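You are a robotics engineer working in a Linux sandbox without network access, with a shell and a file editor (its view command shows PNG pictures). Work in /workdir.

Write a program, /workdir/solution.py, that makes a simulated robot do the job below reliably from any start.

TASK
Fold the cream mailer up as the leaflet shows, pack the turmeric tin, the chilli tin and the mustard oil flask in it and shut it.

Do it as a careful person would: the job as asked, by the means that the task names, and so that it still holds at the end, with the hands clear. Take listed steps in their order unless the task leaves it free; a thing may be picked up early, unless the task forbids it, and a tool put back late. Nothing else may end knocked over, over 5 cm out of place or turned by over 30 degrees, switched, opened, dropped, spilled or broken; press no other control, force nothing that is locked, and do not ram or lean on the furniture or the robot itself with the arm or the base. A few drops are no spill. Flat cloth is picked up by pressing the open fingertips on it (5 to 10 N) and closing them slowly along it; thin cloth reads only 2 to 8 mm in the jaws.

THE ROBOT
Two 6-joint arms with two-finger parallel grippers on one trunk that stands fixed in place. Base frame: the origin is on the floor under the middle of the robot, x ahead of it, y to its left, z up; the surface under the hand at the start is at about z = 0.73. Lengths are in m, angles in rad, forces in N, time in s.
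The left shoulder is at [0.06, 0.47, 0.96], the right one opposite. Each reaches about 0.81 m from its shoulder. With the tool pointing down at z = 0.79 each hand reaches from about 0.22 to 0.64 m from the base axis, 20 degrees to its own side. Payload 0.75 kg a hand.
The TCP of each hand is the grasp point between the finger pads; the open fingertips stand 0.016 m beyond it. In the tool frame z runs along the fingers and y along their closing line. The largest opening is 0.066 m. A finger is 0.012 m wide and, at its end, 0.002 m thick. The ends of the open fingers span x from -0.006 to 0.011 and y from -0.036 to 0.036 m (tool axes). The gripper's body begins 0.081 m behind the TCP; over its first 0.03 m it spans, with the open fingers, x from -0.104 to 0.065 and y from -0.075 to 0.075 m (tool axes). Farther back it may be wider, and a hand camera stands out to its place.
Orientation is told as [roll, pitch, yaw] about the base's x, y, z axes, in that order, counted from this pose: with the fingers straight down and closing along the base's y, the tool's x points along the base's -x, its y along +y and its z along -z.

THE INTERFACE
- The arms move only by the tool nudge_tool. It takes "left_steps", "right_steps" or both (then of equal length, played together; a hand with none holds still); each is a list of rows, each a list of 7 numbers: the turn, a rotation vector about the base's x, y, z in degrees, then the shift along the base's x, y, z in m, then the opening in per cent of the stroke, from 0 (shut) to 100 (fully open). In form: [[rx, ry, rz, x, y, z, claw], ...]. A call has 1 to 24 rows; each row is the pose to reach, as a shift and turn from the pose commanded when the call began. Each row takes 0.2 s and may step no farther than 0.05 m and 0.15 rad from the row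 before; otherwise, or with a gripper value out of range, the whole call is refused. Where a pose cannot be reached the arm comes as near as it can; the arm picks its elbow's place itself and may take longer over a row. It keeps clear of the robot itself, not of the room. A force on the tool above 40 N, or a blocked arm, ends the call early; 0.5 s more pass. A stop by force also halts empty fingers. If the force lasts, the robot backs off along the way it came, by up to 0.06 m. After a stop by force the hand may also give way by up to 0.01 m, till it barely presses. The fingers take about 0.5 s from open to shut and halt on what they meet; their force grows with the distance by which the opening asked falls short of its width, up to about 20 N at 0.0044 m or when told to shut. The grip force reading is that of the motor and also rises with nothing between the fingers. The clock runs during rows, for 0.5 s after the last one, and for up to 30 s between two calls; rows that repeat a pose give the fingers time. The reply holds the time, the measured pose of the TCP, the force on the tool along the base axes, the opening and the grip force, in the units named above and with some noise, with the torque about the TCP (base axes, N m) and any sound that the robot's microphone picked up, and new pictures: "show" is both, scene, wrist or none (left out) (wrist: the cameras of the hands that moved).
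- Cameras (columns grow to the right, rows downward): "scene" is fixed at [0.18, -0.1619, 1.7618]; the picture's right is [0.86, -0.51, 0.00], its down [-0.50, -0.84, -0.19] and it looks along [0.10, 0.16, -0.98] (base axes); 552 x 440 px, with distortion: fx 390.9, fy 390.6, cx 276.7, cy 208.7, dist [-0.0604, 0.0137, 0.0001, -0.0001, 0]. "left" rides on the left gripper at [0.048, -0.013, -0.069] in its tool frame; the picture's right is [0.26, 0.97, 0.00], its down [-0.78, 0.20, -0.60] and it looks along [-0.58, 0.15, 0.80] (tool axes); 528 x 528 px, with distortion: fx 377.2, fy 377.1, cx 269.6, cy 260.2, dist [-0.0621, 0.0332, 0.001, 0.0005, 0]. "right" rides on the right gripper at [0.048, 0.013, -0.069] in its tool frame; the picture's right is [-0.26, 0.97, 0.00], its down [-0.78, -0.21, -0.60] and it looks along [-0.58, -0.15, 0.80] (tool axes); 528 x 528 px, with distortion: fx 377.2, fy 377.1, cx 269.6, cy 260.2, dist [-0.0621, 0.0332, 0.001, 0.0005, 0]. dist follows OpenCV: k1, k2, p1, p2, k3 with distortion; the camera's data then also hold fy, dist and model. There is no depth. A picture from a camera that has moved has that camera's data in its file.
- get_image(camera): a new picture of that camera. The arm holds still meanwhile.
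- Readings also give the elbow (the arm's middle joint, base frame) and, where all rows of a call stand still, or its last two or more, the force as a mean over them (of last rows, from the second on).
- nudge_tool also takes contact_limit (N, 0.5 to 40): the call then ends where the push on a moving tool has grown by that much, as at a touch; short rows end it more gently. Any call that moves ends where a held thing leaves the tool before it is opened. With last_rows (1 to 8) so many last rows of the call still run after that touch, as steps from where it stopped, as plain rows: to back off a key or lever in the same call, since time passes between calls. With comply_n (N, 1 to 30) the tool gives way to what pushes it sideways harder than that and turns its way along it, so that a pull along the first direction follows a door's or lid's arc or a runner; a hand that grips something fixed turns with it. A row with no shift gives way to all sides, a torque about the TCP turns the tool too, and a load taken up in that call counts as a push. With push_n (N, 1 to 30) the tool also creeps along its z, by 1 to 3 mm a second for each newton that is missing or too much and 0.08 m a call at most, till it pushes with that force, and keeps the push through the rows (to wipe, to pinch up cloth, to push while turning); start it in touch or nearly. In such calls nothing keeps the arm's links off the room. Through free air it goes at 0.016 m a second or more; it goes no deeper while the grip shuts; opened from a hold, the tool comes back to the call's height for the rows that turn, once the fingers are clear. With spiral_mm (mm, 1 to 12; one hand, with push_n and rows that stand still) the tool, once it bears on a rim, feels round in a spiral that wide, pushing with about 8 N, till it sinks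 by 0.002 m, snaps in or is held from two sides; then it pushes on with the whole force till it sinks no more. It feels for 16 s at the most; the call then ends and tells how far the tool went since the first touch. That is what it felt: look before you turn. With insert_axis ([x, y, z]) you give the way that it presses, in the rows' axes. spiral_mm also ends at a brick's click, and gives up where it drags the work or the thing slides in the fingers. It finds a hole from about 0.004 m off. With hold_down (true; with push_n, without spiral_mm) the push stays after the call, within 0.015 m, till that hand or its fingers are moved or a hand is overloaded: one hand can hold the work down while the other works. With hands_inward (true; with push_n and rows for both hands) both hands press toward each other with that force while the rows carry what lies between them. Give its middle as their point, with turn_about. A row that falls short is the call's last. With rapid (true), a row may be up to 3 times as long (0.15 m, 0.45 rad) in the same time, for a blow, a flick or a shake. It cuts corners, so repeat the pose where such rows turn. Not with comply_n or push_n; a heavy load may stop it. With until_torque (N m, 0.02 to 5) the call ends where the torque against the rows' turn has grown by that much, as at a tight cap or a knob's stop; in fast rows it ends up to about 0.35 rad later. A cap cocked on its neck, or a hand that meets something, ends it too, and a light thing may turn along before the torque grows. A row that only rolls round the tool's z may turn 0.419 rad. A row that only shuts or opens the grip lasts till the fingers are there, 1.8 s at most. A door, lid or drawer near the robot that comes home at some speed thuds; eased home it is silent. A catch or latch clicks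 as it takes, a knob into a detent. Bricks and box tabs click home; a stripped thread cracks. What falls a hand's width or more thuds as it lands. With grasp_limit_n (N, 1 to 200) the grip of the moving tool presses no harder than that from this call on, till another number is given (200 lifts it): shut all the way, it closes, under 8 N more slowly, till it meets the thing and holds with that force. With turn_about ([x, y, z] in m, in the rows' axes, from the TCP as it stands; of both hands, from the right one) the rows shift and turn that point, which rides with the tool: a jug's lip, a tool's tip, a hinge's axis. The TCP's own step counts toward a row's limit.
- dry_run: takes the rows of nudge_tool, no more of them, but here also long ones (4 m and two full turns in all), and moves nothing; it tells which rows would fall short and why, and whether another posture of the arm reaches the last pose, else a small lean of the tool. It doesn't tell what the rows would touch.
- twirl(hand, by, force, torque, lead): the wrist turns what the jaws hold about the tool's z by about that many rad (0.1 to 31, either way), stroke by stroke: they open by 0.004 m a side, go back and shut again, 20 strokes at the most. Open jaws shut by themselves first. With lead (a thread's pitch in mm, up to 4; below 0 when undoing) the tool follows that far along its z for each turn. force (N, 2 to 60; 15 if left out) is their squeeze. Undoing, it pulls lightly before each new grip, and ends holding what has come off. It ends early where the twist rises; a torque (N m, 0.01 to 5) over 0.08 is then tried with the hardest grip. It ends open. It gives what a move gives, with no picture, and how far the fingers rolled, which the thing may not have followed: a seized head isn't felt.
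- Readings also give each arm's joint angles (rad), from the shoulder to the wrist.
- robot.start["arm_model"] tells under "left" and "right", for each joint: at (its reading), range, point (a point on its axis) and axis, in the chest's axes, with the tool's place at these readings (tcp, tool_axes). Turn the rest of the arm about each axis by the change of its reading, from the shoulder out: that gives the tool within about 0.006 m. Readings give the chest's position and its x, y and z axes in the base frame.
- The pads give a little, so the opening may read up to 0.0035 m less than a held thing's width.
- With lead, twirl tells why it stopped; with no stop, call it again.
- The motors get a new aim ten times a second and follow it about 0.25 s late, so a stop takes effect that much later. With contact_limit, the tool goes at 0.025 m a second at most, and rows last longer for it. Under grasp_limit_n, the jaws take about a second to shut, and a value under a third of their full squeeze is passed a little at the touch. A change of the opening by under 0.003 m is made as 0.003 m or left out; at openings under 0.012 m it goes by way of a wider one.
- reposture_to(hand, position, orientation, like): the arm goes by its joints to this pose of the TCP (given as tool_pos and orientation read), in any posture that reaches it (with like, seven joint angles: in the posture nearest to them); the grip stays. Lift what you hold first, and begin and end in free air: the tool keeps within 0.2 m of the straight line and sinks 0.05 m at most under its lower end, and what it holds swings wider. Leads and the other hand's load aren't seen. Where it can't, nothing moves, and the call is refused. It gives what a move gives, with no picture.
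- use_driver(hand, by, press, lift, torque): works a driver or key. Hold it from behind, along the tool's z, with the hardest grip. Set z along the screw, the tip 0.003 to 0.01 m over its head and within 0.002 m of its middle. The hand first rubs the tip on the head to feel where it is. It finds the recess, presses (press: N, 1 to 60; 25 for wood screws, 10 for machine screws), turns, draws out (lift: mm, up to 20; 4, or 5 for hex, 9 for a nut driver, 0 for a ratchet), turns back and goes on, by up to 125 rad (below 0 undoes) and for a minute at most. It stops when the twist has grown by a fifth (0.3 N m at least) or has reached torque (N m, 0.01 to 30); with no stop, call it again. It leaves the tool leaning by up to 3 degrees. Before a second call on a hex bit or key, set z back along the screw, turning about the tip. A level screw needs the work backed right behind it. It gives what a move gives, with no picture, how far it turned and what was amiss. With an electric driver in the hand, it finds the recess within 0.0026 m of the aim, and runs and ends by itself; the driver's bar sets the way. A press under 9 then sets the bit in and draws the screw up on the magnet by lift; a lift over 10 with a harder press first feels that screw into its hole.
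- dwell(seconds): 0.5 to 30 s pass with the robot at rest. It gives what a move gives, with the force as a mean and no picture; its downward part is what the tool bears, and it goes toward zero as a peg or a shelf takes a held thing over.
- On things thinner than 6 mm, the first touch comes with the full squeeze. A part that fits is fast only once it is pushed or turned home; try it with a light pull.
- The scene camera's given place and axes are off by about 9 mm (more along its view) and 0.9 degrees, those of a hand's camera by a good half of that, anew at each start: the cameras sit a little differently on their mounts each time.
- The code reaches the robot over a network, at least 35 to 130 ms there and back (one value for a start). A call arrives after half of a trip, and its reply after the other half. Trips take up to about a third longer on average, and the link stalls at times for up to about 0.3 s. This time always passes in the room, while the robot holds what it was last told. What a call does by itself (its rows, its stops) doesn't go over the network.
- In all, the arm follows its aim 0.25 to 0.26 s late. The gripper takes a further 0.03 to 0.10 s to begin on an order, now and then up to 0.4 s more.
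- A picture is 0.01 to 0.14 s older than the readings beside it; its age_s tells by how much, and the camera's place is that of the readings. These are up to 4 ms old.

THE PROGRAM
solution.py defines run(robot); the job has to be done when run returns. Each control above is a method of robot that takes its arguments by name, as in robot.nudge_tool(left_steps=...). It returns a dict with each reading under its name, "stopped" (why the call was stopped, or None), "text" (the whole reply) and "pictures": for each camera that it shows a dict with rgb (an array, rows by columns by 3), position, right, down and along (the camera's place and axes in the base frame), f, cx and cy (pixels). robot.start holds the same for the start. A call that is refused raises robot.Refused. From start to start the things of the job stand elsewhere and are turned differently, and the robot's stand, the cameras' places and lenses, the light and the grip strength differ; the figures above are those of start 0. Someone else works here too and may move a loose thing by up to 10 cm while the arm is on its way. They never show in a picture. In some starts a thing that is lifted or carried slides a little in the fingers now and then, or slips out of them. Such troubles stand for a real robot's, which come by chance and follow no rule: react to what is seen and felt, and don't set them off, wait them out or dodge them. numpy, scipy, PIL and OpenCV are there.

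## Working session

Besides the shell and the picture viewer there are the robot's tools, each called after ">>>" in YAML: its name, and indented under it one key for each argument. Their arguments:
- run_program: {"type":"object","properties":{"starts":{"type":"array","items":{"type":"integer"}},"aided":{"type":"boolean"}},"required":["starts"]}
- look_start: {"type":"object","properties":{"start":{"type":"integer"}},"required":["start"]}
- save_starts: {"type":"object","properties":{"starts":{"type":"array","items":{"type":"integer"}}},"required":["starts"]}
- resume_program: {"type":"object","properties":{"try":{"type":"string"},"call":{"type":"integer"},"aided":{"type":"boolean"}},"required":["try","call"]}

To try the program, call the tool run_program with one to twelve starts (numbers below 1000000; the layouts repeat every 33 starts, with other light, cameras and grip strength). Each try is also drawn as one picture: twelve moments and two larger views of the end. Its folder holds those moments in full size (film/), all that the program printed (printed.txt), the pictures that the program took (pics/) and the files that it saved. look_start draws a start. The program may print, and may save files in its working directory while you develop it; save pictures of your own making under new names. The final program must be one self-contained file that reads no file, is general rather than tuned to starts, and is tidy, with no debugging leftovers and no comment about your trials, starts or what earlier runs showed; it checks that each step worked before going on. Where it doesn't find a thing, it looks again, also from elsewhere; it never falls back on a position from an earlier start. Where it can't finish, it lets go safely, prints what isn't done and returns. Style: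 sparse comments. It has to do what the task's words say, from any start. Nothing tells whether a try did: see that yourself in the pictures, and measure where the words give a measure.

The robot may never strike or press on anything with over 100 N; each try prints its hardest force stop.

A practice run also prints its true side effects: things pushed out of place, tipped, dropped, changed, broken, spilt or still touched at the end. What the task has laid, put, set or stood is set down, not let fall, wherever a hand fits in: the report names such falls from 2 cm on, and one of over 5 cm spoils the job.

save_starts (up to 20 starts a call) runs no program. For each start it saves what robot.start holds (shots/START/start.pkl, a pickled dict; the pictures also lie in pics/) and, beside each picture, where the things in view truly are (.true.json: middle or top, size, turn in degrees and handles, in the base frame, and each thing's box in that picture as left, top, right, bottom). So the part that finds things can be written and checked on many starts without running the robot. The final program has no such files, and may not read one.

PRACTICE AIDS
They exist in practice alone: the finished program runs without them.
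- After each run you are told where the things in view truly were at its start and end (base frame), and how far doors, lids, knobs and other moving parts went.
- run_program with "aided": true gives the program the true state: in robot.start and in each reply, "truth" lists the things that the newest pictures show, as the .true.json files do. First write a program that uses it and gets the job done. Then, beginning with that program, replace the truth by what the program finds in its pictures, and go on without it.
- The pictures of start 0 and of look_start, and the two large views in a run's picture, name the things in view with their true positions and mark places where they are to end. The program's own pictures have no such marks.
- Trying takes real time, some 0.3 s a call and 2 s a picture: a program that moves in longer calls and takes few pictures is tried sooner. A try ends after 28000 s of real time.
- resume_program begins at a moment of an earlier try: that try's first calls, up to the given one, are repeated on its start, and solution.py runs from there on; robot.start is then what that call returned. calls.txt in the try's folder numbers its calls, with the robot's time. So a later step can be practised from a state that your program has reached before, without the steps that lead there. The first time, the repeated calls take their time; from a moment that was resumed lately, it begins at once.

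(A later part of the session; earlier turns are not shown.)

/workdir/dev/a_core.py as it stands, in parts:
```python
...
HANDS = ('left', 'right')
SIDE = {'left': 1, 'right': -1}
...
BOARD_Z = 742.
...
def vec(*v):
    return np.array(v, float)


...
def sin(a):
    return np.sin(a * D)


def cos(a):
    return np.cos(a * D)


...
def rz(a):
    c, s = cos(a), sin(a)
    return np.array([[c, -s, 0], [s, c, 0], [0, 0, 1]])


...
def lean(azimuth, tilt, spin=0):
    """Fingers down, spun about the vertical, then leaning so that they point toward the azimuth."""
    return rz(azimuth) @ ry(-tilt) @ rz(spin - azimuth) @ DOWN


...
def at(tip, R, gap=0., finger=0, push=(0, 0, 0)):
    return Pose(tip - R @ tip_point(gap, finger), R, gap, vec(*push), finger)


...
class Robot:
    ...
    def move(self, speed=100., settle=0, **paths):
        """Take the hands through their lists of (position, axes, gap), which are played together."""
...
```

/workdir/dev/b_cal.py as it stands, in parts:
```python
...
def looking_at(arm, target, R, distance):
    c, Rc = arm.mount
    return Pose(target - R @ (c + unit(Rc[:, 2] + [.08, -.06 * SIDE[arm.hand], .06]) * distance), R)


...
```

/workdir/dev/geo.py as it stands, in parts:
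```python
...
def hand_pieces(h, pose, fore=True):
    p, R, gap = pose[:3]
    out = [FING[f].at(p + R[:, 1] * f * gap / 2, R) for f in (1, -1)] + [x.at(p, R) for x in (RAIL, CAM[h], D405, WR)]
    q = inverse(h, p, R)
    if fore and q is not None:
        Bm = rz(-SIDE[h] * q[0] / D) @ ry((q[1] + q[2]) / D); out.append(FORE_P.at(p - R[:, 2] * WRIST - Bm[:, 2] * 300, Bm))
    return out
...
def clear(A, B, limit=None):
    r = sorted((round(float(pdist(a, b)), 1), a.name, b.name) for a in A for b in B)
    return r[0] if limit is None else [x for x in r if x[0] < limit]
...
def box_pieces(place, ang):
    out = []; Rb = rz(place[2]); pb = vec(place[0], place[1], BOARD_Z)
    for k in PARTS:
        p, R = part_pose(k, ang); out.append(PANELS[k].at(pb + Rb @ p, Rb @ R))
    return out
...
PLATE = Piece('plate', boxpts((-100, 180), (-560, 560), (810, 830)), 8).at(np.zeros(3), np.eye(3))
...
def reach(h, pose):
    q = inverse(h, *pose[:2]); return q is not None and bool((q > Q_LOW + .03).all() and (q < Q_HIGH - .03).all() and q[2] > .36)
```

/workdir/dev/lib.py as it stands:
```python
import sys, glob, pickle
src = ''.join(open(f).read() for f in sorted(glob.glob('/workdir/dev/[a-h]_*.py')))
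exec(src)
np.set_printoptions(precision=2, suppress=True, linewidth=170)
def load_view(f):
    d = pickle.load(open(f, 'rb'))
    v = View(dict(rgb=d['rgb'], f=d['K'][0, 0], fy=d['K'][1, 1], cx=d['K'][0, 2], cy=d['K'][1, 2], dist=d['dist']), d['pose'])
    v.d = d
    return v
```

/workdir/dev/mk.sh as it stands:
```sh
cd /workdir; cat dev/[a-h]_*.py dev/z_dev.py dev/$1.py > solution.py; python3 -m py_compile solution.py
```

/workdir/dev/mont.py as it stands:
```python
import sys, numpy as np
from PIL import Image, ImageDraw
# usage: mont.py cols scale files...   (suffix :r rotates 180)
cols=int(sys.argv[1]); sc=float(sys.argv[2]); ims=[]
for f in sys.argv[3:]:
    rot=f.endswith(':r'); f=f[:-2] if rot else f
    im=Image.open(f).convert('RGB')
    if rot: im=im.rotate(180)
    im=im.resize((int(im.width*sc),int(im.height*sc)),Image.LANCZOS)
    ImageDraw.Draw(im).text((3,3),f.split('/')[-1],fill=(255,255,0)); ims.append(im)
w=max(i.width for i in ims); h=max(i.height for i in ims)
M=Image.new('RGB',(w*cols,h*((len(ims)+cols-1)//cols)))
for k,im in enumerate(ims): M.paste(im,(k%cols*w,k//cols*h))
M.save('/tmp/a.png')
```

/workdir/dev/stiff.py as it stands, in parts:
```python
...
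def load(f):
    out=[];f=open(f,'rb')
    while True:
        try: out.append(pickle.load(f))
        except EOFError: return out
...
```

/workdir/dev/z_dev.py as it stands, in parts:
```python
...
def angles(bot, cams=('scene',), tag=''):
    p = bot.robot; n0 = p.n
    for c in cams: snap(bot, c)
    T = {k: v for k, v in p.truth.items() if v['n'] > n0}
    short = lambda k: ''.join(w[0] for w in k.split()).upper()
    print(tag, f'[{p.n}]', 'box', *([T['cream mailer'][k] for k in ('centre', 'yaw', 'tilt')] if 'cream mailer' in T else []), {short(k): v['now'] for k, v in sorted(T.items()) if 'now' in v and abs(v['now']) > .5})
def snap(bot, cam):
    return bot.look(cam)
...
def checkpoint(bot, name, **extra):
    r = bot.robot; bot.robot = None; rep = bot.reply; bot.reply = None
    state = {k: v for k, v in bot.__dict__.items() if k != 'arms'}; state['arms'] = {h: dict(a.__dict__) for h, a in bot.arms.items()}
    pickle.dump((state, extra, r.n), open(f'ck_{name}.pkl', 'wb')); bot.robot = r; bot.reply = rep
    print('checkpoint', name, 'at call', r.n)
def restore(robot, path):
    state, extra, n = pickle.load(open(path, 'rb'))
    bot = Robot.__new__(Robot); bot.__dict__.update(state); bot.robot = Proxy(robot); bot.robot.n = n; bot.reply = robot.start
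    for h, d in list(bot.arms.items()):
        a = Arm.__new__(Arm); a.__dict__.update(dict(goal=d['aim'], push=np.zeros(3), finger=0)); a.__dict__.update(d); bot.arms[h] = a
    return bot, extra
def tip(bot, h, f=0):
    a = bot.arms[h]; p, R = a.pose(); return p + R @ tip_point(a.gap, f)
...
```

>>> resume_program:
  try: "020_start0"
  call: 36
  aided: true

```text
start 0: the program ran to its end; ended at 77 s after 36 calls; force stops 0; side effects: kit box is still touched; picture: runs/021_start0/film.png
truly, at the start (base frame, m): cream mailer middle [0.348, -0.02, 0.743], turned -90.0 degrees; turmeric tin middle [0.337, 0.279, 0.755], turned 24.0 degrees; cream mailer inside top [0.352, -0.02, 0.744], turned -90.0 degrees; chilli tin middle [0.468, 0.283, 0.755], turned 62.0 degrees; mustard oil flask middle [0.382, -0.343, 0.752], turned 34.0 degrees; cream mailer left inner wall middle [0.348, 0.153, 0.743], turned to -0.0 degrees (shut 90.0, open 0.0); cream mailer left wall top middle [0.348, 0.125, 0.743], turned to -0.0 degrees (shut 90.0, open 0.0); cream mailer left outer wall middle [0.348, 0.097, 0.743], turned to 0.0 degrees (shut 90.0, open 0.0); cream mailer right outer wall middle [0.348, -0.137, 0.743], turned to 0.0 degrees (shut 90.0, open 0.0); cream mailer left front ear middle [0.273, 0.09, 0.743], turned to -0.0 degrees (shut 90.0, open 0.0); cream mailer right wall top middle [0.348, -0.165, 0.743], turned to -0.0 degrees (shut 90.0, open 0.0); cream mailer right front ear middle [0.273, -0.13, 0.743], turned to -0.0 degrees (shut 90.0, open 0.0); cream mailer right inner wall middle [0.348, -0.193, 0.743], turned to -0.0 degrees (shut 90.0, open 0.0); cream mailer right back ear middle [0.423, -0.13, 0.743], turned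 to 0.0 degrees (shut 90.0, open 0.0); cream mailer left back ear middle [0.423, 0.09, 0.743], turned to 0.0 degrees (shut 90.0, open 0.0); cream mailer front wall middle [0.271, -0.02, 0.743], turned to 0.0 degrees (shut 90.0, open 0.0)
truly, at the end (base frame, m): cream mailer middle [0.352, -0.018, 0.743], turned -90.0 degrees; turmeric tin middle [0.337, 0.279, 0.755], turned 24.0 degrees; chilli tin middle [0.468, 0.283, 0.755], turned 62.0 degrees; mustard oil flask middle [0.382, -0.343, 0.752], turned 34.0 degrees; cream mailer front wall middle [0.275, -0.019, 0.743], turned to 0.0 degrees (shut 90.0, open 0.0); blue styling board middle [0.413, -0.02, 0.736], turned -90.0 degrees; cream mailer back wall middle [0.429, -0.018, 0.743], turned to 0.0 degrees (shut 90.0, open 0.0); cream mailer right front ear middle [0.277, -0.129, 0.743], turned to 0.0 degrees (shut 90.0, open 0.0); cream mailer left outer wall middle [0.351, 0.099, 0.743], turned to 0.2 degrees (shut 90.0, open 0.0); cream mailer left back ear middle [0.426, 0.093, 0.743], turned to 0.1 degrees (shut 90.0, open 0.0); cream mailer left wall top middle [0.351, 0.127, 0.743], turned to 0.0 degrees (shut 90.0, open 0.0); cream mailer lid middle [0.505, -0.017, 0.743], turned to -0.0 degrees (shut 90.0, open 0.0); cream mailer right outer wall middle [0.352, -0.135, 0.743], turned to 0.1 degrees (shut 90.0, open 0.0); cream mailer left front ear middle [0.275, 0.092, 0.743], turned to 0.0 degrees (shut 90.0, open 0.0); cream mailer right back ear middle [0.428, -0.128, 0.743], turned to 0.1 degrees (shut 90.0, open 0.0); cream mailer left lid wing middle [0.505, 0.085, 0.743], turned to 0.0 degrees (shut 90.0, open 0.0)
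truly, parts that move: cream mailer left inner wall turns from 90 (shut) to 0 (open) degrees: -0 at the start, -0 to -0 on the way, -0 at the end; cream mailer left wall top turns from 90 (shut) to 0 (open) degrees: -0 at the start, -0 to -0 on the way, 0 at the end; cream mailer left outer wall turns from 90 (shut) to 0 (open) degrees: 0 at the start, 0 to 0.2 on the way, 0.2 at the end; cream mailer right outer wall turns from 90 (shut) to 0 (open) degrees: 0 at the start, 0 to 0.1 on the way, 0.1 at the end; cream mailer left front ear turns from 90 (shut) to 0 (open) degrees: -0 at the start, -0 to -0 on the way, 0 at the end; cream mailer right wall top turns from 90 (shut) to 0 (open) degrees: -0 at the start, -0 to -0 on the way, -0 at the end; cream mailer right front ear turns from 90 (shut) to 0 (open) degrees: -0 at the start, -0 to -0 on the way, 0 at the end; cream mailer right inner wall turns from 90 (shut) to 0 (open) degrees: -0 at the start, -0 to -0 on the way, -0 at the end
push 6 R [-101.3  -19.7    0.5] [-10.3  -3.9   4.1] 
a 2 R [-101.4  -19.7    0.8] [-7.2  0.3 -1.9]  [40] box [0.348, -0.02, 0.743] -90.0 0 {}
a 5 R [-101.4  -19.7    0.8] [-6.9 -0.4 -3. ]  [42] box [0.348, -0.02, 0.743] -90.0 0 {'FW': 0.7}
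a 8 R [-101.2  -19.8    3.2] [-7.7 -0.2 -2.8]  [44] box [0.348, -0.02, 0.743] -90.0 0 {'FW': 3.6}
a 11 R [-101.2  -19.8    5.2] [-6.7 -0.3 -3.6]  [46] box [0.348, -0.02, 0.743] -90.0 0 {'FW': 5.8}
a 14 R [-101.   -19.6    7.5] [-6.6 -0.6 -4.2]  [48] box [0.348, -0.02, 0.743] -90.0 0 {'FW': 8.1}
a 18 R [-100.   -19.7   12.2] [-5.6  1.  -4. ]  [50] box [0.348, -0.02, 0.743] -90.0 0 {'FW': 13.3}
a 22 R [-89.2 -21.7  18.1] [-0.6  0.  -2.1]  [52] box [0.348, -0.02, 0.743] -90.0 0 {}
   released [54] box [0.348, -0.02, 0.743] -90.0 0 {}
push 9 R [-98.3 -18.3   1.5] [-10.1  -2.3   1.3] 
a 2 R [-98.4 -18.6   1.6] [-8.8 -0.6 -2. ]  [58] box [0.351, -0.018, 0.743] -90.0 0 {'FW': 1.7}
a 5 R [-97.7 -18.7   3.4] [-8.1  0.1 -2.5]  [60] box [0.351, -0.018, 0.743] -90.0 0 {'FW': 3.3}
a 8 R [-97.7 -18.9   5.3] [-8.4  0.7 -3.5]  [62] box [0.352, -0.018, 0.743] -90.0 0 {'FW': 5.7}
a 11 R [-97.3 -18.5   8.2] [-6.7  1.  -3.7]  [64] box [0.352, -0.018, 0.743] -90.0 0 {'FW': 9.0}
a 14 R [-96.9 -18.8  10.6] [-6.9  1.  -3.7]  [66] box [0.352, -0.018, 0.743] -90.0 0 {'FW': 11.5}
a 18 R [-96.4 -18.7  13.7] [-6.4  2.  -3.8]  [68] box [0.352, -0.018, 0.743] -90.0 0 {'FW': 14.9}
a 22 R [-83.6 -23.5  17.9] [-0.9 -0.3 -2.2]  [70] box [0.352, -0.018, 0.743] -90.0 0 {}
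   released [72] box [0.352, -0.018, 0.743] -90.0 0 {}
checkpoint c at call 72
```

```bash
cd /workdir; cat > dev/e7.py <<'EOF'
def run(robot):
    bot, ex = restore(robot, '/workdir/runs/006_start0/ck_cal.pkl'); place = ex['place']
    B = lambda x, y, z: rz(place[2]) @ vec(x, y, z) + [place[0], place[1], BOARD_Z]
    iB = lambda p: rz(place[2]).T @ (p - [place[0], place[1], BOARD_Z])
    def st(tag, h='right', f=-1): print(tag, h, iB(tip(bot, h, f)).round(1), bot.arms[h].force, end=' ')
    R = lean(0, 0, 0)
    bot.move(right=[at(B(40, 0, 80), R, 60), at(B(40, 0, 8), R, 60)], settle=2)
    bot.move(right=[at(B(40, 0, 2), R, 60), at(B(40, 0, 2), R, 60, push=(0, 0, -5))], speed=25, settle=1); st('down', f=0)
    angles(bot, ['right'])
    bot.move(right=[at(B(20, 0, 2), R, 60, push=(0, 0, -5))], speed=25, settle=1); st('half', f=0)
    angles(bot, ['right'])
    bot.move(right=[at(B(0, 0, 2), R, 60, push=(0, 0, -5))], speed=25, settle=1); st('slid', f=0)
    angles(bot, ['right'])
    bot.move(right=[at(B(0, 0, 20), R, 60), at(B(0, -60, 120), R, 60)], speed=80, settle=1)
    angles(bot, ['right', 'scene'])
    checkpoint(bot, 'a', place=place)
EOF
sh dev/mk.sh e7
```

```text
(no output)
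```

>>> resume_program:
  try: "006_start0"
  call: 33
  aided: true

```text
start 0: the program ran to its end; ended at 61 s after 11 calls; force stops 0; side effects: none; picture: runs/022_start0/film.png
truly, at the start (base frame, m): cream mailer middle [0.348, -0.02, 0.743], turned -90.0 degrees; turmeric tin middle [0.337, 0.279, 0.755], turned 24.0 degrees; cream mailer inside top [0.352, -0.02, 0.744], turned -90.0 degrees; chilli tin middle [0.468, 0.283, 0.755], turned 62.0 degrees; mustard oil flask middle [0.382, -0.343, 0.752], turned 34.0 degrees; cream mailer left inner wall middle [0.348, 0.153, 0.743], turned to -0.0 degrees (shut 90.0, open 0.0); cream mailer left wall top middle [0.348, 0.125, 0.743], turned to -0.0 degrees (shut 90.0, open 0.0); cream mailer left outer wall middle [0.348, 0.097, 0.743], turned to 0.0 degrees (shut 90.0, open 0.0); cream mailer right outer wall middle [0.348, -0.137, 0.743], turned to 0.0 degrees (shut 90.0, open 0.0); cream mailer left front ear middle [0.273, 0.09, 0.743], turned to -0.0 degrees (shut 90.0, open 0.0); cream mailer right wall top middle [0.348, -0.165, 0.743], turned to -0.0 degrees (shut 90.0, open 0.0); cream mailer right front ear middle [0.273, -0.13, 0.743], turned to -0.0 degrees (shut 90.0, open 0.0); cream mailer right inner wall middle [0.348, -0.193, 0.743], turned to -0.0 degrees (shut 90.0, open 0.0); cream mailer right back ear middle [0.423, -0.13, 0.743], turned to 0.0 degrees (shut 90.0, open 0.0); cream mailer left back ear middle [0.423, 0.09, 0.743], turned to 0.0 degrees (shut 90.0, open 0.0); cream mailer front wall middle [0.271, -0.02, 0.743], turned to 0.0 degrees (shut 90.0, open 0.0)
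truly, at the end (base frame, m): cream mailer middle [0.326, -0.02, 0.743], turned -89.0 degrees; turmeric tin middle [0.337, 0.279, 0.755], turned 24.0 degrees; cream mailer inside top [0.33, -0.019, 0.744], turned -89.0 degrees; chilli tin middle [0.468, 0.283, 0.755], turned 62.0 degrees; mustard oil flask middle [0.382, -0.343, 0.752], turned 34.0 degrees; cream mailer right outer wall middle [0.327, -0.137, 0.743], turned to 0.0 degrees (shut 90.0, open 0.0); cream mailer right back ear middle [0.402, -0.129, 0.743], turned to 0.0 degrees (shut 90.0, open 0.0); cream mailer back wall middle [0.403, -0.019, 0.743], turned to 0.0 degrees (shut 90.0, open 0.0); cream mailer right wall top middle [0.327, -0.165, 0.743], turned to 0.0 degrees (shut 90.0, open 0.0); blue styling board middle [0.413, -0.02, 0.736], turned -90.0 degrees; cream mailer right front ear middle [0.252, -0.131, 0.743], turned to 0.0 degrees (shut 90.0, open 0.0); cream mailer right inner wall middle [0.328, -0.192, 0.743], turned to -0.0 degrees (shut 90.0, open 0.0); cream mailer front wall middle [0.249, -0.02, 0.743], turned to 0.0 degrees (shut 90.0, open 0.0); cream mailer right lid wing middle [0.481, -0.12, 0.743], turned to 0.1 degrees (shut 90.0, open 0.0); cream mailer lid middle [0.479, -0.018, 0.743], turned to 0.0 degrees (shut 90.0, open 0.0); cream mailer left back ear middle [0.4, 0.092, 0.743], turned to 0.0 degrees (shut 90.0, open 0.0)
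truly, parts that move: cream mailer left inner wall turns from 90 (shut) to 0 (open) degrees: -0 at the start, -0 to -0 on the way, -0 at the end; cream mailer left wall top turns from 90 (shut) to 0 (open) degrees: -0 at the start, -0 to -0 on the way, 0 at the end; cream mailer left outer wall turns from 90 (shut) to 0 (open) degrees: 0 at the start, 0 to 0 on the way, 0 at the end; cream mailer right outer wall turns from 90 (shut) to 0 (open) degrees: 0 at the start, 0 to 0 on the way, 0 at the end; cream mailer left front ear turns from 90 (shut) to 0 (open) degrees: -0 at the start, -0 to -0 on the way, 0 at the end; cream mailer right wall top turns from 90 (shut) to 0 (open) degrees: -0 at the start, -0 to -0 on the way, 0 at the end; cream mailer right front ear turns from 90 (shut) to 0 (open) degrees: -0 at the start, -0 to -0 on the way, 0 at the end; cream mailer right inner wall turns from 90 (shut) to 0 (open) degrees: -0 at the start, -0 to -0 on the way, -0 at the end
down right [39.2  0.3  2.3] [ 2.   3.2 14.3]  [37] box [0.348, -0.02, 0.743] -90.0 0 {}
half right [24.7 -2.2  2.2] [5.8 5.3 1.4]  [39] box [0.339, -0.021, 0.743] -90.0 0 {}
slid right [ 4.9 -2.   2.2] [5.3 6.1 1.8]  [41] box [0.327, -0.02, 0.743] -90.0 0 {}
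 [44] box [0.326, -0.02, 0.743] -89.0 0 {}
checkpoint a at call 44
```

```bash
cd /workdir; cat > dev/e7.py <<'EOF'
def run(robot):
    bot, ex = restore(robot, '/workdir/runs/022_start0/ck_a.pkl'); place = ex['place']
    B = lambda x, y, z: rz(place[2]) @ vec(x, y, z) + [place[0], place[1], BOARD_Z]
    iB = lambda p: rz(place[2]).T @ (p - [place[0], place[1], BOARD_Z])
    def st(tag, h='right', f=-1): print(tag, h, iB(tip(bot, h, f)).round(1), bot.arms[h].force, end=' ')
    R = {'left': lean(0, 0, 90), 'right': lean(0, 0, -90)}
    both = lambda f: {h: f(h, SIDE[h]) for h in HANDS}
    bot.move(**both(lambda h, s: [at(B(40, 172 * s, 80), R[h]), at(B(40, 172 * s, 8), R[h])]), settle=2)
    bot.move(**both(lambda h, s: [at(B(40, 172 * s, 0), R[h], push=(0, 0, -2)), at(B(47.5 - 44, 172 * s, 0), R[h], push=(0, 0, -2))]), speed=30, settle=2); st('', 'left', 0); st('', 'right', 0)
    bot.move(**both(lambda h, s: [at(B(10, 172 * s, 10), R[h]), at(B(10, 172 * s, 90), R[h])]), settle=2)
    angles(bot, ['right'])
    place = place + [bot.robot.truth['cream mailer']['centre'][0] * 1000 - 348, 0, 0]
    RL = lean(-90, 38, 0); RR = lean(0, 25, -90); Y = -20
    arc = lambda a, r, R=RR: at(B(-51 - r * cos(a), Y, 1 + r * sin(a)), R, 66, -1)
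    bot.move(left=[at(B(30, 15, 80), RL), at(B(30, 15, 10), RL)], right=[at(B(-109, Y, 80), RR, 66, -1), at(B(-109, Y, 10), RR, 66, -1)], settle=2)
    bot.move(left=[at(B(30, 15, 2), RL), at(B(30, 15, 2), RL, push=(0, 0, -18))], right=at(B(-109, Y, -8), RR, 66, -1), speed=25, settle=1); st('down')
    angles(bot, ['right', 'scene'])
    checkpoint(bot, 'a', place=place)
EOF
sh dev/mk.sh e7
cat > /tmp/g.py <<'EOF'
exec(open('/workdir/dev/lib.py').read()); exec(open('/workdir/dev/geo.py').read())
place = vec(306, -20, 0); B = lambda x, y, z: vec(x + 306, y - 20, z + 742)
L = at(B(30, 15, 1.5), lean(-90, 38, 0))
for t in (0, 5, 10, 25):
    Rp = at(B(-109, -20, -8), lean(0, t, -90), 66, -1)
    A, C, X = hand_pieces('left', L), hand_pieces('right', Rp), box_pieces(place, {})
    print(t, reach('left', L), reach('right', Rp), clear(A, C), clear(C, X, 5), clear(C, [PLATE]))
EOF
python3 /tmp/g.py
```

```text
0 True True (14.7, 'rail', 'rail') [(-0.6, 'f+1', 'base')] (-12.5, 'rail', 'plate')
5 True True (19.3, 'rail', 'rail') [(-0.2, 'f+1', 'base')] (-13.6, 'rail', 'plate')
10 True True (29.2, 'rail', 'rail') [(1.7, 'f+1', 'base')] (-14.0, 'rail', 'plate')
25 True True (28.7, 'cam', 'f+1') [] (-10.7, 'rail', 'plate')
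```

```bash
cd /workdir; cat > dev/e7.py <<'EOF'
def run(robot):
    bot, ex = restore(robot, '/workdir/runs/020_start0/ck_a.pkl'); place = ex['place']
    B = lambda x, y, z: rz(place[2]) @ vec(x, y, z) + [place[0], place[1], BOARD_Z]
    iB = lambda p: rz(place[2]).T @ (p - [place[0], place[1], BOARD_Z])
    def st(tag): print(tag, 'R', iB(tip(bot, 'right', -1)).round(1), bot.arms['right'].force, end=' ')
    RL = lean(-90, 38, 0); RR = lean(0, 2, -90); Y = -18
    arc = lambda a, r, f=0, dz=0: at(B(-51 - r * cos(a), Y, r * sin(a)), RR, 66, -1, (f * cos(a), 0, -f * sin(a) - dz))
    hold = lambda f: at(B(25, 15, 2), RL, push=(-f, 0, -20))
    F = 9
    bot.move(right=arc(0, 58, 0, 3), left=hold(0), speed=25, settle=1)
    bot.move(right=[arc(0, 52, 1, 3), arc(0, 52, 3, 4), arc(0, 52, 6, 4)], left=[hold(0), hold(2), hold(4)], speed=15, settle=2); st(f'push'); print()
    for a in (5, 10, 14, 18, 22, 26, 30, 36, 45, 55):
        f = min(F, 6 + a / 3)
        bot.move(right=arc(a, 52, f), left=hold(.7 * f * cos(a)), speed=30, settle=0); st(f'a {a}')
        angles(bot, ['right'])
        if abs(bot.robot.truth['front wall']['now']) < 1.5 and a > 5: break
    checkpoint(bot, 'c', place=place)
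EOF
sh dev/mk.sh e7
```

```text
(no output)
```

>>> resume_program:
  try: "020_start0"
  call: 36
  aided: true

```text
start 0: the program ran to its end; ended at 67 s after 22 calls; force stops 0; side effects: kit box is still touched; picture: runs/023_start0/film.png
truly, at the start (base frame, m): cream mailer middle [0.348, -0.02, 0.743], turned -90.0 degrees; turmeric tin middle [0.337, 0.279, 0.755], turned 24.0 degrees; cream mailer inside top [0.352, -0.02, 0.744], turned -90.0 degrees; chilli tin middle [0.468, 0.283, 0.755], turned 62.0 degrees; mustard oil flask middle [0.382, -0.343, 0.752], turned 34.0 degrees; cream mailer left inner wall middle [0.348, 0.153, 0.743], turned to -0.0 degrees (shut 90.0, open 0.0); cream mailer left wall top middle [0.348, 0.125, 0.743], turned to -0.0 degrees (shut 90.0, open 0.0); cream mailer left outer wall middle [0.348, 0.097, 0.743], turned to 0.0 degrees (shut 90.0, open 0.0); cream mailer right outer wall middle [0.348, -0.137, 0.743], turned to 0.0 degrees (shut 90.0, open 0.0); cream mailer left front ear middle [0.273, 0.09, 0.743], turned to -0.0 degrees (shut 90.0, open 0.0); cream mailer right wall top middle [0.348, -0.165, 0.743], turned to -0.0 degrees (shut 90.0, open 0.0); cream mailer right front ear middle [0.273, -0.13, 0.743], turned to -0.0 degrees (shut 90.0, open 0.0); cream mailer right inner wall middle [0.348, -0.193, 0.743], turned to -0.0 degrees (shut 90.0, open 0.0); cream mailer right back ear middle [0.423, -0.13, 0.743], turned to 0.0 degrees (shut 90.0, open 0.0); cream mailer left back ear middle [0.423, 0.09, 0.743], turned to 0.0 degrees (shut 90.0, open 0.0); cream mailer front wall middle [0.271, -0.02, 0.743], turned to 0.0 degrees (shut 90.0, open 0.0)
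truly, at the end (base frame, m): cream mailer middle [0.348, -0.019, 0.743], turned -90.0 degrees; turmeric tin middle [0.337, 0.279, 0.755], turned 24.0 degrees; cream mailer inside top [0.352, -0.019, 0.744], turned -90.0 degrees; chilli tin middle [0.468, 0.283, 0.755], turned 62.0 degrees; mustard oil flask middle [0.382, -0.343, 0.752], turned 34.0 degrees; blue styling board middle [0.413, -0.02, 0.736], turned -90.0 degrees; cream mailer back wall middle [0.425, -0.019, 0.743], turned to 0.0 degrees (shut 90.0, open 0.0); cream mailer front wall middle [0.271, -0.019, 0.748], turned to 10.9 degrees (shut 90.0, open 0.0); cream mailer left outer wall middle [0.347, 0.098, 0.743], turned to 0.0 degrees (shut 90.0, open 0.0); cream mailer left back ear middle [0.423, 0.091, 0.743], turned to 0.0 degrees (shut 90.0, open 0.0); cream mailer right front ear middle [0.273, -0.13, 0.748], turned to 0.0 degrees (shut 90.0, open 0.0); cream mailer right outer wall middle [0.348, -0.136, 0.743], turned to 0.0 degrees (shut 90.0, open 0.0); cream mailer left wall top middle [0.347, 0.126, 0.743], turned to -0.0 degrees (shut 90.0, open 0.0); cream mailer lid middle [0.501, -0.019, 0.743], turned to -0.0 degrees (shut 90.0, open 0.0); cream mailer left front ear middle [0.272, 0.091, 0.748], turned to 0.0 degrees (shut 90.0, open 0.0); cream mailer right wall top middle [0.348, -0.164, 0.743], turned to -0.0 degrees (shut 90.0, open 0.0)
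truly, parts that move: cream mailer left inner wall turns from 90 (shut) to 0 (open) degrees: -0 at the start, -0 to -0 on the way, -0 at the end; cream mailer left wall top turns from 90 (shut) to 0 (open) degrees: -0 at the start, -0 to -0 on the way, -0 at the end; cream mailer left outer wall turns from 90 (shut) to 0 (open) degrees: 0 at the start, 0 to 0 on the way, 0 at the end; cream mailer right outer wall turns from 90 (shut) to 0 (open) degrees: 0 at the start, 0 to 0 on the way, 0 at the end; cream mailer left front ear turns from 90 (shut) to 0 (open) degrees: -0 at the start, -0 to -0 on the way, 0 at the end; cream mailer right wall top turns from 90 (shut) to 0 (open) degrees: -0 at the start, -0 to -0 on the way, -0 at the end; cream mailer right front ear turns from 90 (shut) to 0 (open) degrees: -0 at the start, -0 to -0 on the way, 0 at the end; cream mailer right inner wall turns from 90 (shut) to 0 (open) degrees: -0 at the start, -0 to -0 on the way, -0 at the end
push R [-101.7  -18.9    0.1] [-8.8 -3.3  4.4] 
a 5 R [-101.8  -18.6    1.7] [-9.3  0.6 -2.9]  [40] box [0.348, -0.02, 0.743] -90.0 0 {'FW': 1.9}
a 10 R [-101.7  -18.8    5. ] [-10.6  -1.   -3.9]  [42] box [0.348, -0.02, 0.743] -90.0 0 {'FW': 5.5}
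a 14 R [-101.2  -18.5    8.1] [-10.8   1.5  -3.1]  [44] box [0.348, -0.02, 0.743] -90.0 0 {'FW': 8.8}
a 18 R [-100.4  -18.5   11.8] [-9.3  1.3 -3. ]  [46] box [0.348, -0.02, 0.743] -90.0 0 {'FW': 12.8}
a 22 R [-99.9 -18.4  14.7] [-10.    2.1  -2.6]  [48] box [0.348, -0.02, 0.743] -90.0 0 {'FW': 16.1}
a 26 R [-98.4 -18.6  18.5] [-10.1   1.2  -1.9]  [50] box [0.348, -0.02, 0.743] -90.0 0 {'FW': 20.5}
a 30 R [-97.1 -18.6  22.6] [-8.8  0.6 -1.2]  [52] box [0.348, -0.02, 0.743] -90.0 0 {'FW': 25.3}
a 36 R [-93.3 -18.6  29. ] [-8.3  1.8 -0.5]  [54] box [0.348, -0.019, 0.743] -90.0 0 {'FW': 33.3}
a 45 R [-76.3 -24.9  32.4] [ 0.5  0.7 -1.8]  [56] box [0.348, -0.019, 0.743] -90.0 0 {'FW': 10.9}
a 55 R [-72.3 -24.8  36.8] [-0.8 -1.2 -1.3]  [58] box [0.348, -0.019, 0.743] -90.0 0 {'FW': 10.9}
checkpoint c at call 58
```

```bash
cd /workdir; ls runs; ls runs/001*/pics runs/002*/pics runs/003*/pics | head -60; ls /tmp/*.png
```

```text
003_start0
004_start0
004_start16
004_start8
005_start0
006_start0
007_start0
008_start0
009_start0
010_start0
011_start0
012_start0
013_start0
014_start0
015_start0
016_start0
017_start0
018_start0
019_start0
020_start0
021_start0
022_start0
023_start0
runs/003_start0/pics:
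000_left.json
000_left.png
000_right.json
000_right.png
000_scene.json
000_scene.png
001_left.json
001_left.png
001_right.json
001_right.png
001_scene.json
001_scene.png
002_right.json
002_right.png
002_scene.json
002_scene.png
003_right.json
003_right.png
004_right.json
004_right.png
005_right.json
005_right.png
006_right.json
006_right.png
008_right.json
008_right.png
009_right.json
009_right.png
010_right.json
010_right.png
012_right.json
012_right.png
013_left.json
013_left.png
013_scene.json
013_scene.png
014_left.json
014_left.png
/tmp/a.png
/tmp/b.pngls: cannot access 'runs/001*/pics': No such file or directory
ls: cannot access 'runs/002*/pics': No such file or directory
```

```bash
cd /workdir; cat > dev/e8.py <<'EOF'
def run(robot):
    bot, ex = restore(robot, '/workdir/runs/006_start0/ck_cal.pkl'); place = ex['place']
    arm = bot.arms['right']
    for y in (-80, 20):
        o = looking_at(arm, vec(720, y, 840), lean(0, 60, 180), 200)
        o = looking_at(arm, vec(720, y, 840), lean(10, 15, 0), 210)
        bot.move(right=o, speed=140, settle=2)
        snap(bot, 'right')
EOF
sh dev/mk.sh e8
```

```text
(no output)
```

>>> resume_program:
  try: "006_start0"
  call: 33

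```text
start 0: the program crashed; ended at 48 s after 0 calls; force stops 0; side effects: none; picture: runs/024_start0/film.png
truly, at the start (base frame, m): cream mailer middle [0.348, -0.02, 0.743], turned -90.0 degrees; turmeric tin middle [0.337, 0.279, 0.755], turned 24.0 degrees; cream mailer inside top [0.352, -0.02, 0.744], turned -90.0 degrees; chilli tin middle [0.468, 0.283, 0.755], turned 62.0 degrees; mustard oil flask middle [0.382, -0.343, 0.752], turned 34.0 degrees; cream mailer left inner wall middle [0.348, 0.153, 0.743], turned to -0.0 degrees (shut 90.0, open 0.0); cream mailer left wall top middle [0.348, 0.125, 0.743], turned to -0.0 degrees (shut 90.0, open 0.0); cream mailer left outer wall middle [0.348, 0.097, 0.743], turned to 0.0 degrees (shut 90.0, open 0.0); cream mailer right outer wall middle [0.348, -0.137, 0.743], turned to 0.0 degrees (shut 90.0, open 0.0); cream mailer left front ear middle [0.273, 0.09, 0.743], turned to -0.0 degrees (shut 90.0, open 0.0); cream mailer right wall top middle [0.348, -0.165, 0.743], turned to -0.0 degrees (shut 90.0, open 0.0); cream mailer right front ear middle [0.273, -0.13, 0.743], turned to -0.0 degrees (shut 90.0, open 0.0); cream mailer right inner wall middle [0.348, -0.193, 0.743], turned to -0.0 degrees (shut 90.0, open 0.0); cream mailer right back ear middle [0.423, -0.13, 0.743], turned to 0.0 degrees (shut 90.0, open 0.0); cream mailer left back ear middle [0.423, 0.09, 0.743], turned to 0.0 degrees (shut 90.0, open 0.0); cream mailer front wall middle [0.271, -0.02, 0.743], turned to 0.0 degrees (shut 90.0, open 0.0)
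truly, at the end (base frame, m): cream mailer middle [0.348, -0.02, 0.743], turned -90.0 degrees; turmeric tin middle [0.337, 0.279, 0.755], turned 24.0 degrees; cream mailer inside top [0.352, -0.02, 0.744], turned -90.0 degrees; chilli tin middle [0.468, 0.283, 0.755], turned 62.0 degrees; mustard oil flask middle [0.382, -0.343, 0.752], turned 34.0 degrees; cream mailer right inner wall middle [0.348, -0.193, 0.743], turned to -0.0 degrees (shut 90.0, open 0.0); cream mailer right wall top middle [0.348, -0.165, 0.743], turned to -0.0 degrees (shut 90.0, open 0.0); cream mailer left inner wall middle [0.348, 0.153, 0.743], turned to -0.0 degrees (shut 90.0, open 0.0); cream mailer right outer wall middle [0.348, -0.137, 0.743], turned to 0.0 degrees (shut 90.0, open 0.0); cream mailer right front ear middle [0.273, -0.13, 0.743], turned to -0.0 degrees (shut 90.0, open 0.0); cream mailer left wall top middle [0.348, 0.125, 0.743], turned to -0.0 degrees (shut 90.0, open 0.0); cream mailer right back ear middle [0.423, -0.13, 0.743], turned to 0.0 degrees (shut 90.0, open 0.0); cream mailer left outer wall middle [0.348, 0.097, 0.743], turned to 0.0 degrees (shut 90.0, open 0.0); cream mailer left front ear middle [0.273, 0.09, 0.743], turned to -0.0 degrees (shut 90.0, open 0.0); red towel middle [0.571, 0.478, 0.755], its own corners [[0.664, 0.406, 0.731], [0.557, 0.498, 0.731], [0.521, 0.412, 0.731], [0.652, 0.522, 0.731]], 21% lying open; cream mailer left back ear middle [0.423, 0.09, 0.743], turned to 0.0 degrees (shut 90.0, open 0.0)
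truly, parts that move: cream mailer left inner wall turns from 90 (shut) to 0 (open) degrees: -0 at the start, -0 to -0 on the way, -0 at the end; cream mailer left wall top turns from 90 (shut) to 0 (open) degrees: -0 at the start, -0 to -0 on the way, -0 at the end; cream mailer left outer wall turns from 90 (shut) to 0 (open) degrees: 0 at the start, 0 to 0 on the way, 0 at the end; cream mailer right outer wall turns from 90 (shut) to 0 (open) degrees: 0 at the start, 0 to 0 on the way, 0 at the end; cream mailer left front ear turns from 90 (shut) to 0 (open) degrees: -0 at the start, -0 to -0 on the way, -0 at the end; cream mailer right wall top turns from 90 (shut) to 0 (open) degrees: -0 at the start, -0 to -0 on the way, -0 at the end; cream mailer right front ear turns from 90 (shut) to 0 (open) degrees: -0 at the start, -0 to -0 on the way, -0 at the end; cream mailer right inner wall turns from 90 (shut) to 0 (open) degrees: -0 at the start, -0 to -0 on the way, -0 at the end
Traceback (most recent call last):
  File "solution.py", line 556, in run
    bot.move(right=o, speed=140, settle=2)
    ~~~~~~~~^^^^^^^^^^^^^^^^^^^^^^^^^^^^^^
  File "solution.py", line 396, in move
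    raise Trouble(f'the {h} hand cannot reach its place')
<run_path>.Trouble: the right hand cannot reach its place
```

```bash
cd /workdir; cat > dev/e7.py <<'EOF'
def run(robot):
    bot, ex = restore(robot, '/workdir/runs/023_start0/ck_c.pkl'); place = ex['place']
    B = lambda x, y, z: rz(place[2]) @ vec(x, y, z) + [place[0], place[1], BOARD_Z]
    iB = lambda p: rz(place[2]).T @ (p - [place[0], place[1], BOARD_Z])
    def st(tag): print(tag, 'R', iB(tip(bot, 'right', -1)).round(1), bot.arms['right'].force, end=' ')
    RL = lean(-90, 38, 0); RR = lean(0, 2, -90); Y = -40
    T = lambda x, z: at(B(x, Y, z), RR, 66, -1)
    edge = lambda a: T(-51 - 51 * cos(a), max(2, 52 * sin(a) - 10))
    face = lambda a: T(-51 - 42 * cos(a) - sin(a), 1 + 42 * sin(a) - cos(a))
    bot.move(right=[T(-112, 40), T(-108, 2)], left=at(B(25, 15, 2), RL, push=(0, 0, -12)), speed=60)
    bot.move(right=[edge(a) for a in range(12, 91, 13)], speed=60, settle=2); st('90'); angles(bot, ['right'])
    for wait in (0, 0, 5, 15, 30, 60):
        bot.move(right=[face(a) for a in (90, 105, 120)], speed=60, settle=1); st(f'wait {wait}'); angles(bot, ['right'])
        while wait > 0:
            bot.robot.dwell(seconds=min(wait, 30)); wait -= 30
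        bot.move(right=[face(105), face(90), T(-70, 41), T(-92, 30)], speed=60, settle=1); angles(bot, ['right'], '   released')
        bot.move(right=[T(-70, 41)], speed=60)
    checkpoint(bot, 'c', place=place)
EOF
sh dev/mk.sh e7
```

```text
(no output)
```

>>> resume_program:
  try: "023_start0"
  call: 58
  aided: true

```text
start 0: the program ran to its end; ended at 212 s after 38 calls; force stops 0; side effects: kit box is still touched; picture: runs/025_start0/film.png
truly, at the start (base frame, m): cream mailer middle [0.348, -0.02, 0.743], turned -90.0 degrees; turmeric tin middle [0.337, 0.279, 0.755], turned 24.0 degrees; cream mailer inside top [0.352, -0.02, 0.744], turned -90.0 degrees; chilli tin middle [0.468, 0.283, 0.755], turned 62.0 degrees; mustard oil flask middle [0.382, -0.343, 0.752], turned 34.0 degrees; cream mailer left inner wall middle [0.348, 0.153, 0.743], turned to -0.0 degrees (shut 90.0, open 0.0); cream mailer left wall top middle [0.348, 0.125, 0.743], turned to -0.0 degrees (shut 90.0, open 0.0); cream mailer left outer wall middle [0.348, 0.097, 0.743], turned to 0.0 degrees (shut 90.0, open 0.0); cream mailer right outer wall middle [0.348, -0.137, 0.743], turned to 0.0 degrees (shut 90.0, open 0.0); cream mailer left front ear middle [0.273, 0.09, 0.743], turned to -0.0 degrees (shut 90.0, open 0.0); cream mailer right wall top middle [0.348, -0.165, 0.743], turned to -0.0 degrees (shut 90.0, open 0.0); cream mailer right front ear middle [0.273, -0.13, 0.743], turned to -0.0 degrees (shut 90.0, open 0.0); cream mailer right inner wall middle [0.348, -0.193, 0.743], turned to -0.0 degrees (shut 90.0, open 0.0); cream mailer right back ear middle [0.423, -0.13, 0.743], turned to 0.0 degrees (shut 90.0, open 0.0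); cream mailer left back ear middle [0.423, 0.09, 0.743], turned to 0.0 degrees (shut 90.0, open 0.0); cream mailer front wall middle [0.271, -0.02, 0.743], turned to 0.0 degrees (shut 90.0, open 0.0)
truly, at the end (base frame, m): cream mailer middle [0.357, -0.018, 0.743], turned -87.0 degrees; turmeric tin middle [0.337, 0.279, 0.755], turned 24.0 degrees; chilli tin middle [0.468, 0.283, 0.755], turned 62.0 degrees; mustard oil flask middle [0.382, -0.343, 0.752], turned 34.0 degrees; blue styling board middle [0.413, -0.02, 0.736], turned -90.0 degrees; cream mailer front wall middle [0.294, -0.021, 0.766], turned to 61.9 degrees (shut 90.0, open 0.0); cream mailer back wall middle [0.434, -0.015, 0.743], turned to 0.0 degrees (shut 90.0, open 0.0); cream mailer right front ear middle [0.299, -0.131, 0.764], turned to 0.0 degrees (shut 90.0, open 0.0); cream mailer left outer wall middle [0.351, 0.099, 0.743], turned to 0.0 degrees (shut 90.0, open 0.0); cream mailer left back ear middle [0.427, 0.096, 0.743], turned to 0.0 degrees (shut 90.0, open 0.0); cream mailer right outer wall middle [0.362, -0.135, 0.743], turned to 0.0 degrees (shut 90.0, open 0.0); cream mailer left front ear middle [0.289, 0.089, 0.764], turned to 0.0 degrees (shut 90.0, open 0.0); cream mailer left wall top middle [0.35, 0.127, 0.743], turned to -0.0 degrees (shut 90.0, open 0.0); cream mailer right wall top middle [0.363, -0.163, 0.743], turned to -0.0 degrees (shut 90.0, open 0.0); cream mailer lid middle [0.51, -0.011, 0.743], turned to -0.0 degrees (shut 90.0, open 0.0); cream mailer right back ear middle [0.437, -0.125, 0.743], turned to 0.1 degrees (shut 90.0, open 0.0)
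truly, parts that move: cream mailer left inner wall turns from 90 (shut) to 0 (open) degrees: -0 at the start, -0 to -0 on the way, -0 at the end; cream mailer left wall top turns from 90 (shut) to 0 (open) degrees: -0 at the start, -0 to -0 on the way, -0 at the end; cream mailer left outer wall turns from 90 (shut) to 0 (open) degrees: 0 at the start, 0 to 0 on the way, 0 at the end; cream mailer right outer wall turns from 90 (shut) to 0 (open) degrees: 0 at the start, 0 to 0 on the way, 0 at the end; cream mailer left front ear turns from 90 (shut) to 0 (open) degrees: -0 at the start, -0 to -0 on the way, 0 at the end; cream mailer right wall top turns from 90 (shut) to 0 (open) degrees: -0 at the start, -0 to -0 on the way, -0 at the end; cream mailer right front ear turns from 90 (shut) to 0 (open) degrees: -0 at the start, -0 to -0 on the way, 0 at the end; cream mailer right inner wall turns from 90 (shut) to 0 (open) degrees: -0 at the start, -0 to -0 on the way, -0 at the end
90 R [-53.6 -37.8  44.2] [-5.  -5.   2.9]  [61] box [0.355, -0.018, 0.743] -88.0 0 {'FW': 76.9}
wait 0 R [-33.7 -37.5  40.3] [-5.1 -4.4  2.6]  [63] box [0.356, -0.018, 0.743] -88.0 0 {'FW': 101.7}
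   released [65] box [0.356, -0.018, 0.743] -88.0 0 {'FW': 49.9}
wait 0 R [-33.8 -36.8  40.7] [-5.2 -4.5  2.9]  [68] box [0.356, -0.018, 0.743] -88.0 0 {'FW': 101.0}
   released [70] box [0.356, -0.018, 0.743] -88.0 0 {'FW': 52.2}
wait 5 R [-34.2 -37.8  40.8] [-4.8 -4.1  2.3]  [73] box [0.356, -0.018, 0.743] -88.0 0 {'FW': 100.6}
   released [76] box [0.356, -0.018, 0.743] -88.0 0 {'FW': 58.4}
wait 15 R [-32.6 -38.8  41.2] [-5.3 -4.   1.7]  [79] box [0.356, -0.018, 0.743] -88.0 0 {'FW': 102.5}
   released [82] box [0.356, -0.018, 0.743] -87.0 0 {'FW': 60.7}
wait 30 R [-31.8 -38.6  40.4] [-4.8 -4.6  2.4]  [85] box [0.356, -0.018, 0.743] -87.0 0 {'FW': 103.6}
   released [88] box [0.356, -0.018, 0.743] -87.0 0 {'FW': 61.9}
wait 60 R [-31.3 -38.7  41.5] [-3.9 -4.5  2.9]  [91] box [0.356, -0.018, 0.743] -87.0 0 {'FW': 103.8}
   released [95] box [0.357, -0.018, 0.743] -87.0 0 {'FW': 61.9}
checkpoint c at call 96
```

```bash
cd /workdir; python3 - <<'EOF'
import json,glob
for s in (0,22,3):
    T={}
    for f in glob.glob(f'shots/{s}/pics/*.true.json'):
        d=json.load(open(f)); d=d if isinstance(d,list) else d.get('things',d)
        for t in d: T[t['name']]=t
    print(s,[ (k,{a:b for a,b in v.items() if a not in('box','name')}) for k,v in T.items() if 'mailer ' not in k and 'tin' not in k and 'towel' not in k])
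EOF
```

```text
0 [('cream mailer', {'centre': [0.348, -0.02, 0.743], 'size': [0.181, 0.102, 0.002], 'yaw': -90.0, 'tilt': 0, 'foot_top_z': [0.742, 0.744]}), ('mustard oil flask', {'centre': [0.382, -0.343, 0.752], 'size': [0.066, 0.034, 0.021], 'yaw': 34.0, 'tilt': 0, 'foot_top_z': [0.742, 0.763]})]
22 [('cream mailer', {'centre': [0.248, -0.02, 0.743], 'size': [0.181, 0.102, 0.002], 'yaw': -90.0, 'tilt': 0, 'foot_top_z': [0.742, 0.744]}), ('mustard oil flask', {'centre': [0.357, -0.21, 0.752], 'size': [0.066, 0.034, 0.021], 'yaw': -162.0, 'tilt': 0, 'foot_top_z': [0.742, 0.763]}), ('blue styling board', {'centre': [0.313, -0.02, 0.736], 'size': [0.78, 0.38, 0.012], 'yaw': -90.0, 'tilt': 0, 'foot_top_z': [0.73, 0.742]})]
3 [('cream mailer', {'centre': [0.298, -0.07, 0.743], 'size': [0.181, 0.102, 0.002], 'yaw': -90.0, 'tilt': 0, 'foot_top_z': [0.742, 0.744]}), ('mustard oil flask', {'centre': [0.437, -0.322, 0.752], 'size': [0.066, 0.034, 0.021], 'yaw': -148.0, 'tilt': 0, 'foot_top_z': [0.742, 0.763]})]
```

```bash
cd /workdir/runs; for d in 004* 01[1-9]* 02*; do echo $d $(stat -c %y $d/printed.txt | cut -c12-19) $(ls -tr $d | head -1) $(stat -c %w $d | cut -c12-19) $(tail -1 $d/calls.txt | cut -c1-40); done; ls -la --time-style=full-iso 025_start0/views | cut -c30- | head -20
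```

```text
004_start0 09:16:53 film.png 09:16:52 45 97.2 s nudge_tool
004_start16 09:16:51 film.png 09:16:51 45 98.8 s nudge_tool
004_start8 09:17:50 film.png 09:16:50 37 83.7 s nudge_tool
011_start0 09:47:54 film.png 09:46:49 51 73.6 s get_image
012_start0 09:51:25 film.png 09:50:19 52 74.7 s get_image
013_start0 09:53:51 film.png 09:52:40 53 75.9 s get_image
014_start0 09:55:07 film.png 09:55:06 44 70.1 s get_image
015_start0 10:00:57 film.png 09:58:46 51 76.6 s get_image
016_start0 10:04:11 film.png 10:02:15 61 81.5 s get_image
017_start0 10:08:17 film.png 10:06:36 54 77.3 s get_image
018_start0 10:14:40 film.png 10:09:48 85 143.2 s get_image
019_start0 10:22:37 film.png 10:16:09 98 210.6 s get_image
020_start0 10:27:52 film.png 10:25:55 66 84.2 s get_image
021_start0 10:31:05 film.png 10:29:25 72 76.6 s get_image
022_start0 10:33:41 film.png 10:33:09 44 61.2 s get_image
023_start0 10:36:18 film.png 10:35:15 58 67.2 s get_image
024_start0 10:39:28 film.png 10:39:25 33 47.6 s nudge_tool
025_start0 10:48:14 film.png 10:41:42 96 211.7 s nudge_tool

96 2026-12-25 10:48:11.244391901 +0000 .
96 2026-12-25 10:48:56.648394071 +0000 ..
91 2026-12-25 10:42:49.233516567 +0000 061_right.pkl
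49 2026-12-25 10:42:55.057016154 +0000 063_right.pkl
91 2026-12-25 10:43:02.522947879 +0000 065_right.pkl
49 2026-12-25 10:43:11.365308286 +0000 068_right.pkl
91 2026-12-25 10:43:18.262823454 +0000 070_right.pkl
49 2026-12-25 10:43:26.913179334 +0000 073_right.pkl
91 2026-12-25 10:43:44.978239963 +0000 076_right.pkl
49 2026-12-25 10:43:52.375549736 +0000 079_right.pkl
91 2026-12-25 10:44:31.808480185 +0000 082_right.pkl
49 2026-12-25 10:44:38.458258424 +0000 085_right.pkl
91 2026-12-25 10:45:53.393888257 +0000 088_right.pkl
49 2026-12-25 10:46:00.393090376 +0000 091_right.pkl
91 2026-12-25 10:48:11.248391901 +0000 095_right.pkl
```

```bash
cd /workdir; python3 - <<'EOF'
import json,glob,pickle,numpy as np
L={}
for s in range(33):
    T={}
    for f in glob.glob(f'shots/{s}/pics/*.true.json'):
        d=json.load(open(f)); d=d if isinstance(d,list) else d.get('things',d)
        for t in d: T[t['name']]=t
    m=np.array(T['cream mailer']['centre'][:2])*1000
    r=lambda k:(np.array(T[k]['centre'][:2])*1000-m).round().astype(int).tolist() if k in T else None
    L[s]=dict(m=m,t=r('turmeric tin'),c=r('chilli tin'),f=r('mustard oil flask'),fy=T.get('mustard oil flask',{}).get('yaw'))
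    print(s,m.astype(int).tolist(),L[s]['t'],L[s]['c'],L[s]['f'],L[s]['fy'],end=' | ' if s%2==0 else '\n')
pickle.dump(L,open('dev/layouts.pkl','wb'))
EOF
python3 dev/mont.py 2 1.0 shots/22/pics/*scene.png shots/15/pics/*scene.png
```

```text
0 [348, -20] [-11, 299] [120, 303] [34, -323] 34.0 | 1 [348, -20] [-12, 266] [180, 293] [57, -370] 63.0
2 [398, -120] [36, 258] [238, 299] [48, -263] -20.0 | 3 [298, -70] [15, 245] [114, 190] [139, -252] -148.0
4 [298, -70] [70, 336] [186, 201] [72, -257] 8.0 | 5 [348, -120] [14, 344] [130, 179] [79, -381] 145.0
6 [398, -20] [85, 256] [193, 276] [43, -280] -21.0 | 7 [398, -20] [65, 287] [218, 248] [32, -342] 120.0
8 [348, -70] [-2, 255] [142, 183] [40, -300] -95.0 | 9 [348, -20] [31, 385] [161, 321] [1, -286] 153.0
10 [348, -20] [-56, 290] [103, 217] [91, -180] 11.0 | 11 [298, -20] [-11, 262] [163, 184] [54, -368] -15.0
12 [348, -20] [54, 233] [211, 250] [119, -191] 143.0 | 13 [348, -120] [-22, 310] [204, 342] [5, -267] -80.0
14 [398, -120] [19, 312] [173, 162] [34, -266] 90.0 | 15 [348, -20] [-67, 236] [212, 187] [-9, -298] 38.0
16 [348, -20] [7, 251] [221, 182] [2, -244] -26.0 | 17 [348, -70] [35, 250] [224, 234] [116, -349] -33.0
18 [348, -20] [95, 282] [210, 272] [39, -293] -52.0 | 19 [348, -20] [-21, 257] [163, 324] [1, -318] -7.0
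20 [398, -20] [0, 371] [179, 291] [58, -300] 46.0 | 21 [348, -120] [47, 347] [124, 248] [112, -242] 57.0
22 [248, -20] [31, 333] [200, 199] [109, -190] -162.0 | 23 [348, -20] [19, 317] [150, 348] [133, -356] 80.0
24 [398, -20] [-9, 256] [142, 208] [66, -333] 121.0 | 25 [348, -20] [-12, 362] [179, 196] [-16, -238] 46.0
26 [348, -70] [8, 379] [212, 328] [-3, -313] 79.0 | 27 [348, -20] [45, 342] [159, 166] [112, -255] -24.0
28 [348, -70] [-49, 270] [117, 255] [-28, -226] 10.0 | 29 [298, -70] [-17, 243] [123, 312] [119, -228] -99.0
30 [348, -20] [20, 322] [187, 229] [46, -340] -34.0 | 31 [351, -48] [-12, 322] [124, 329] [145, -296] -1.0
32 [398, -20] [37, 348] [172, 168] [61, -312] -117.0 | 
```

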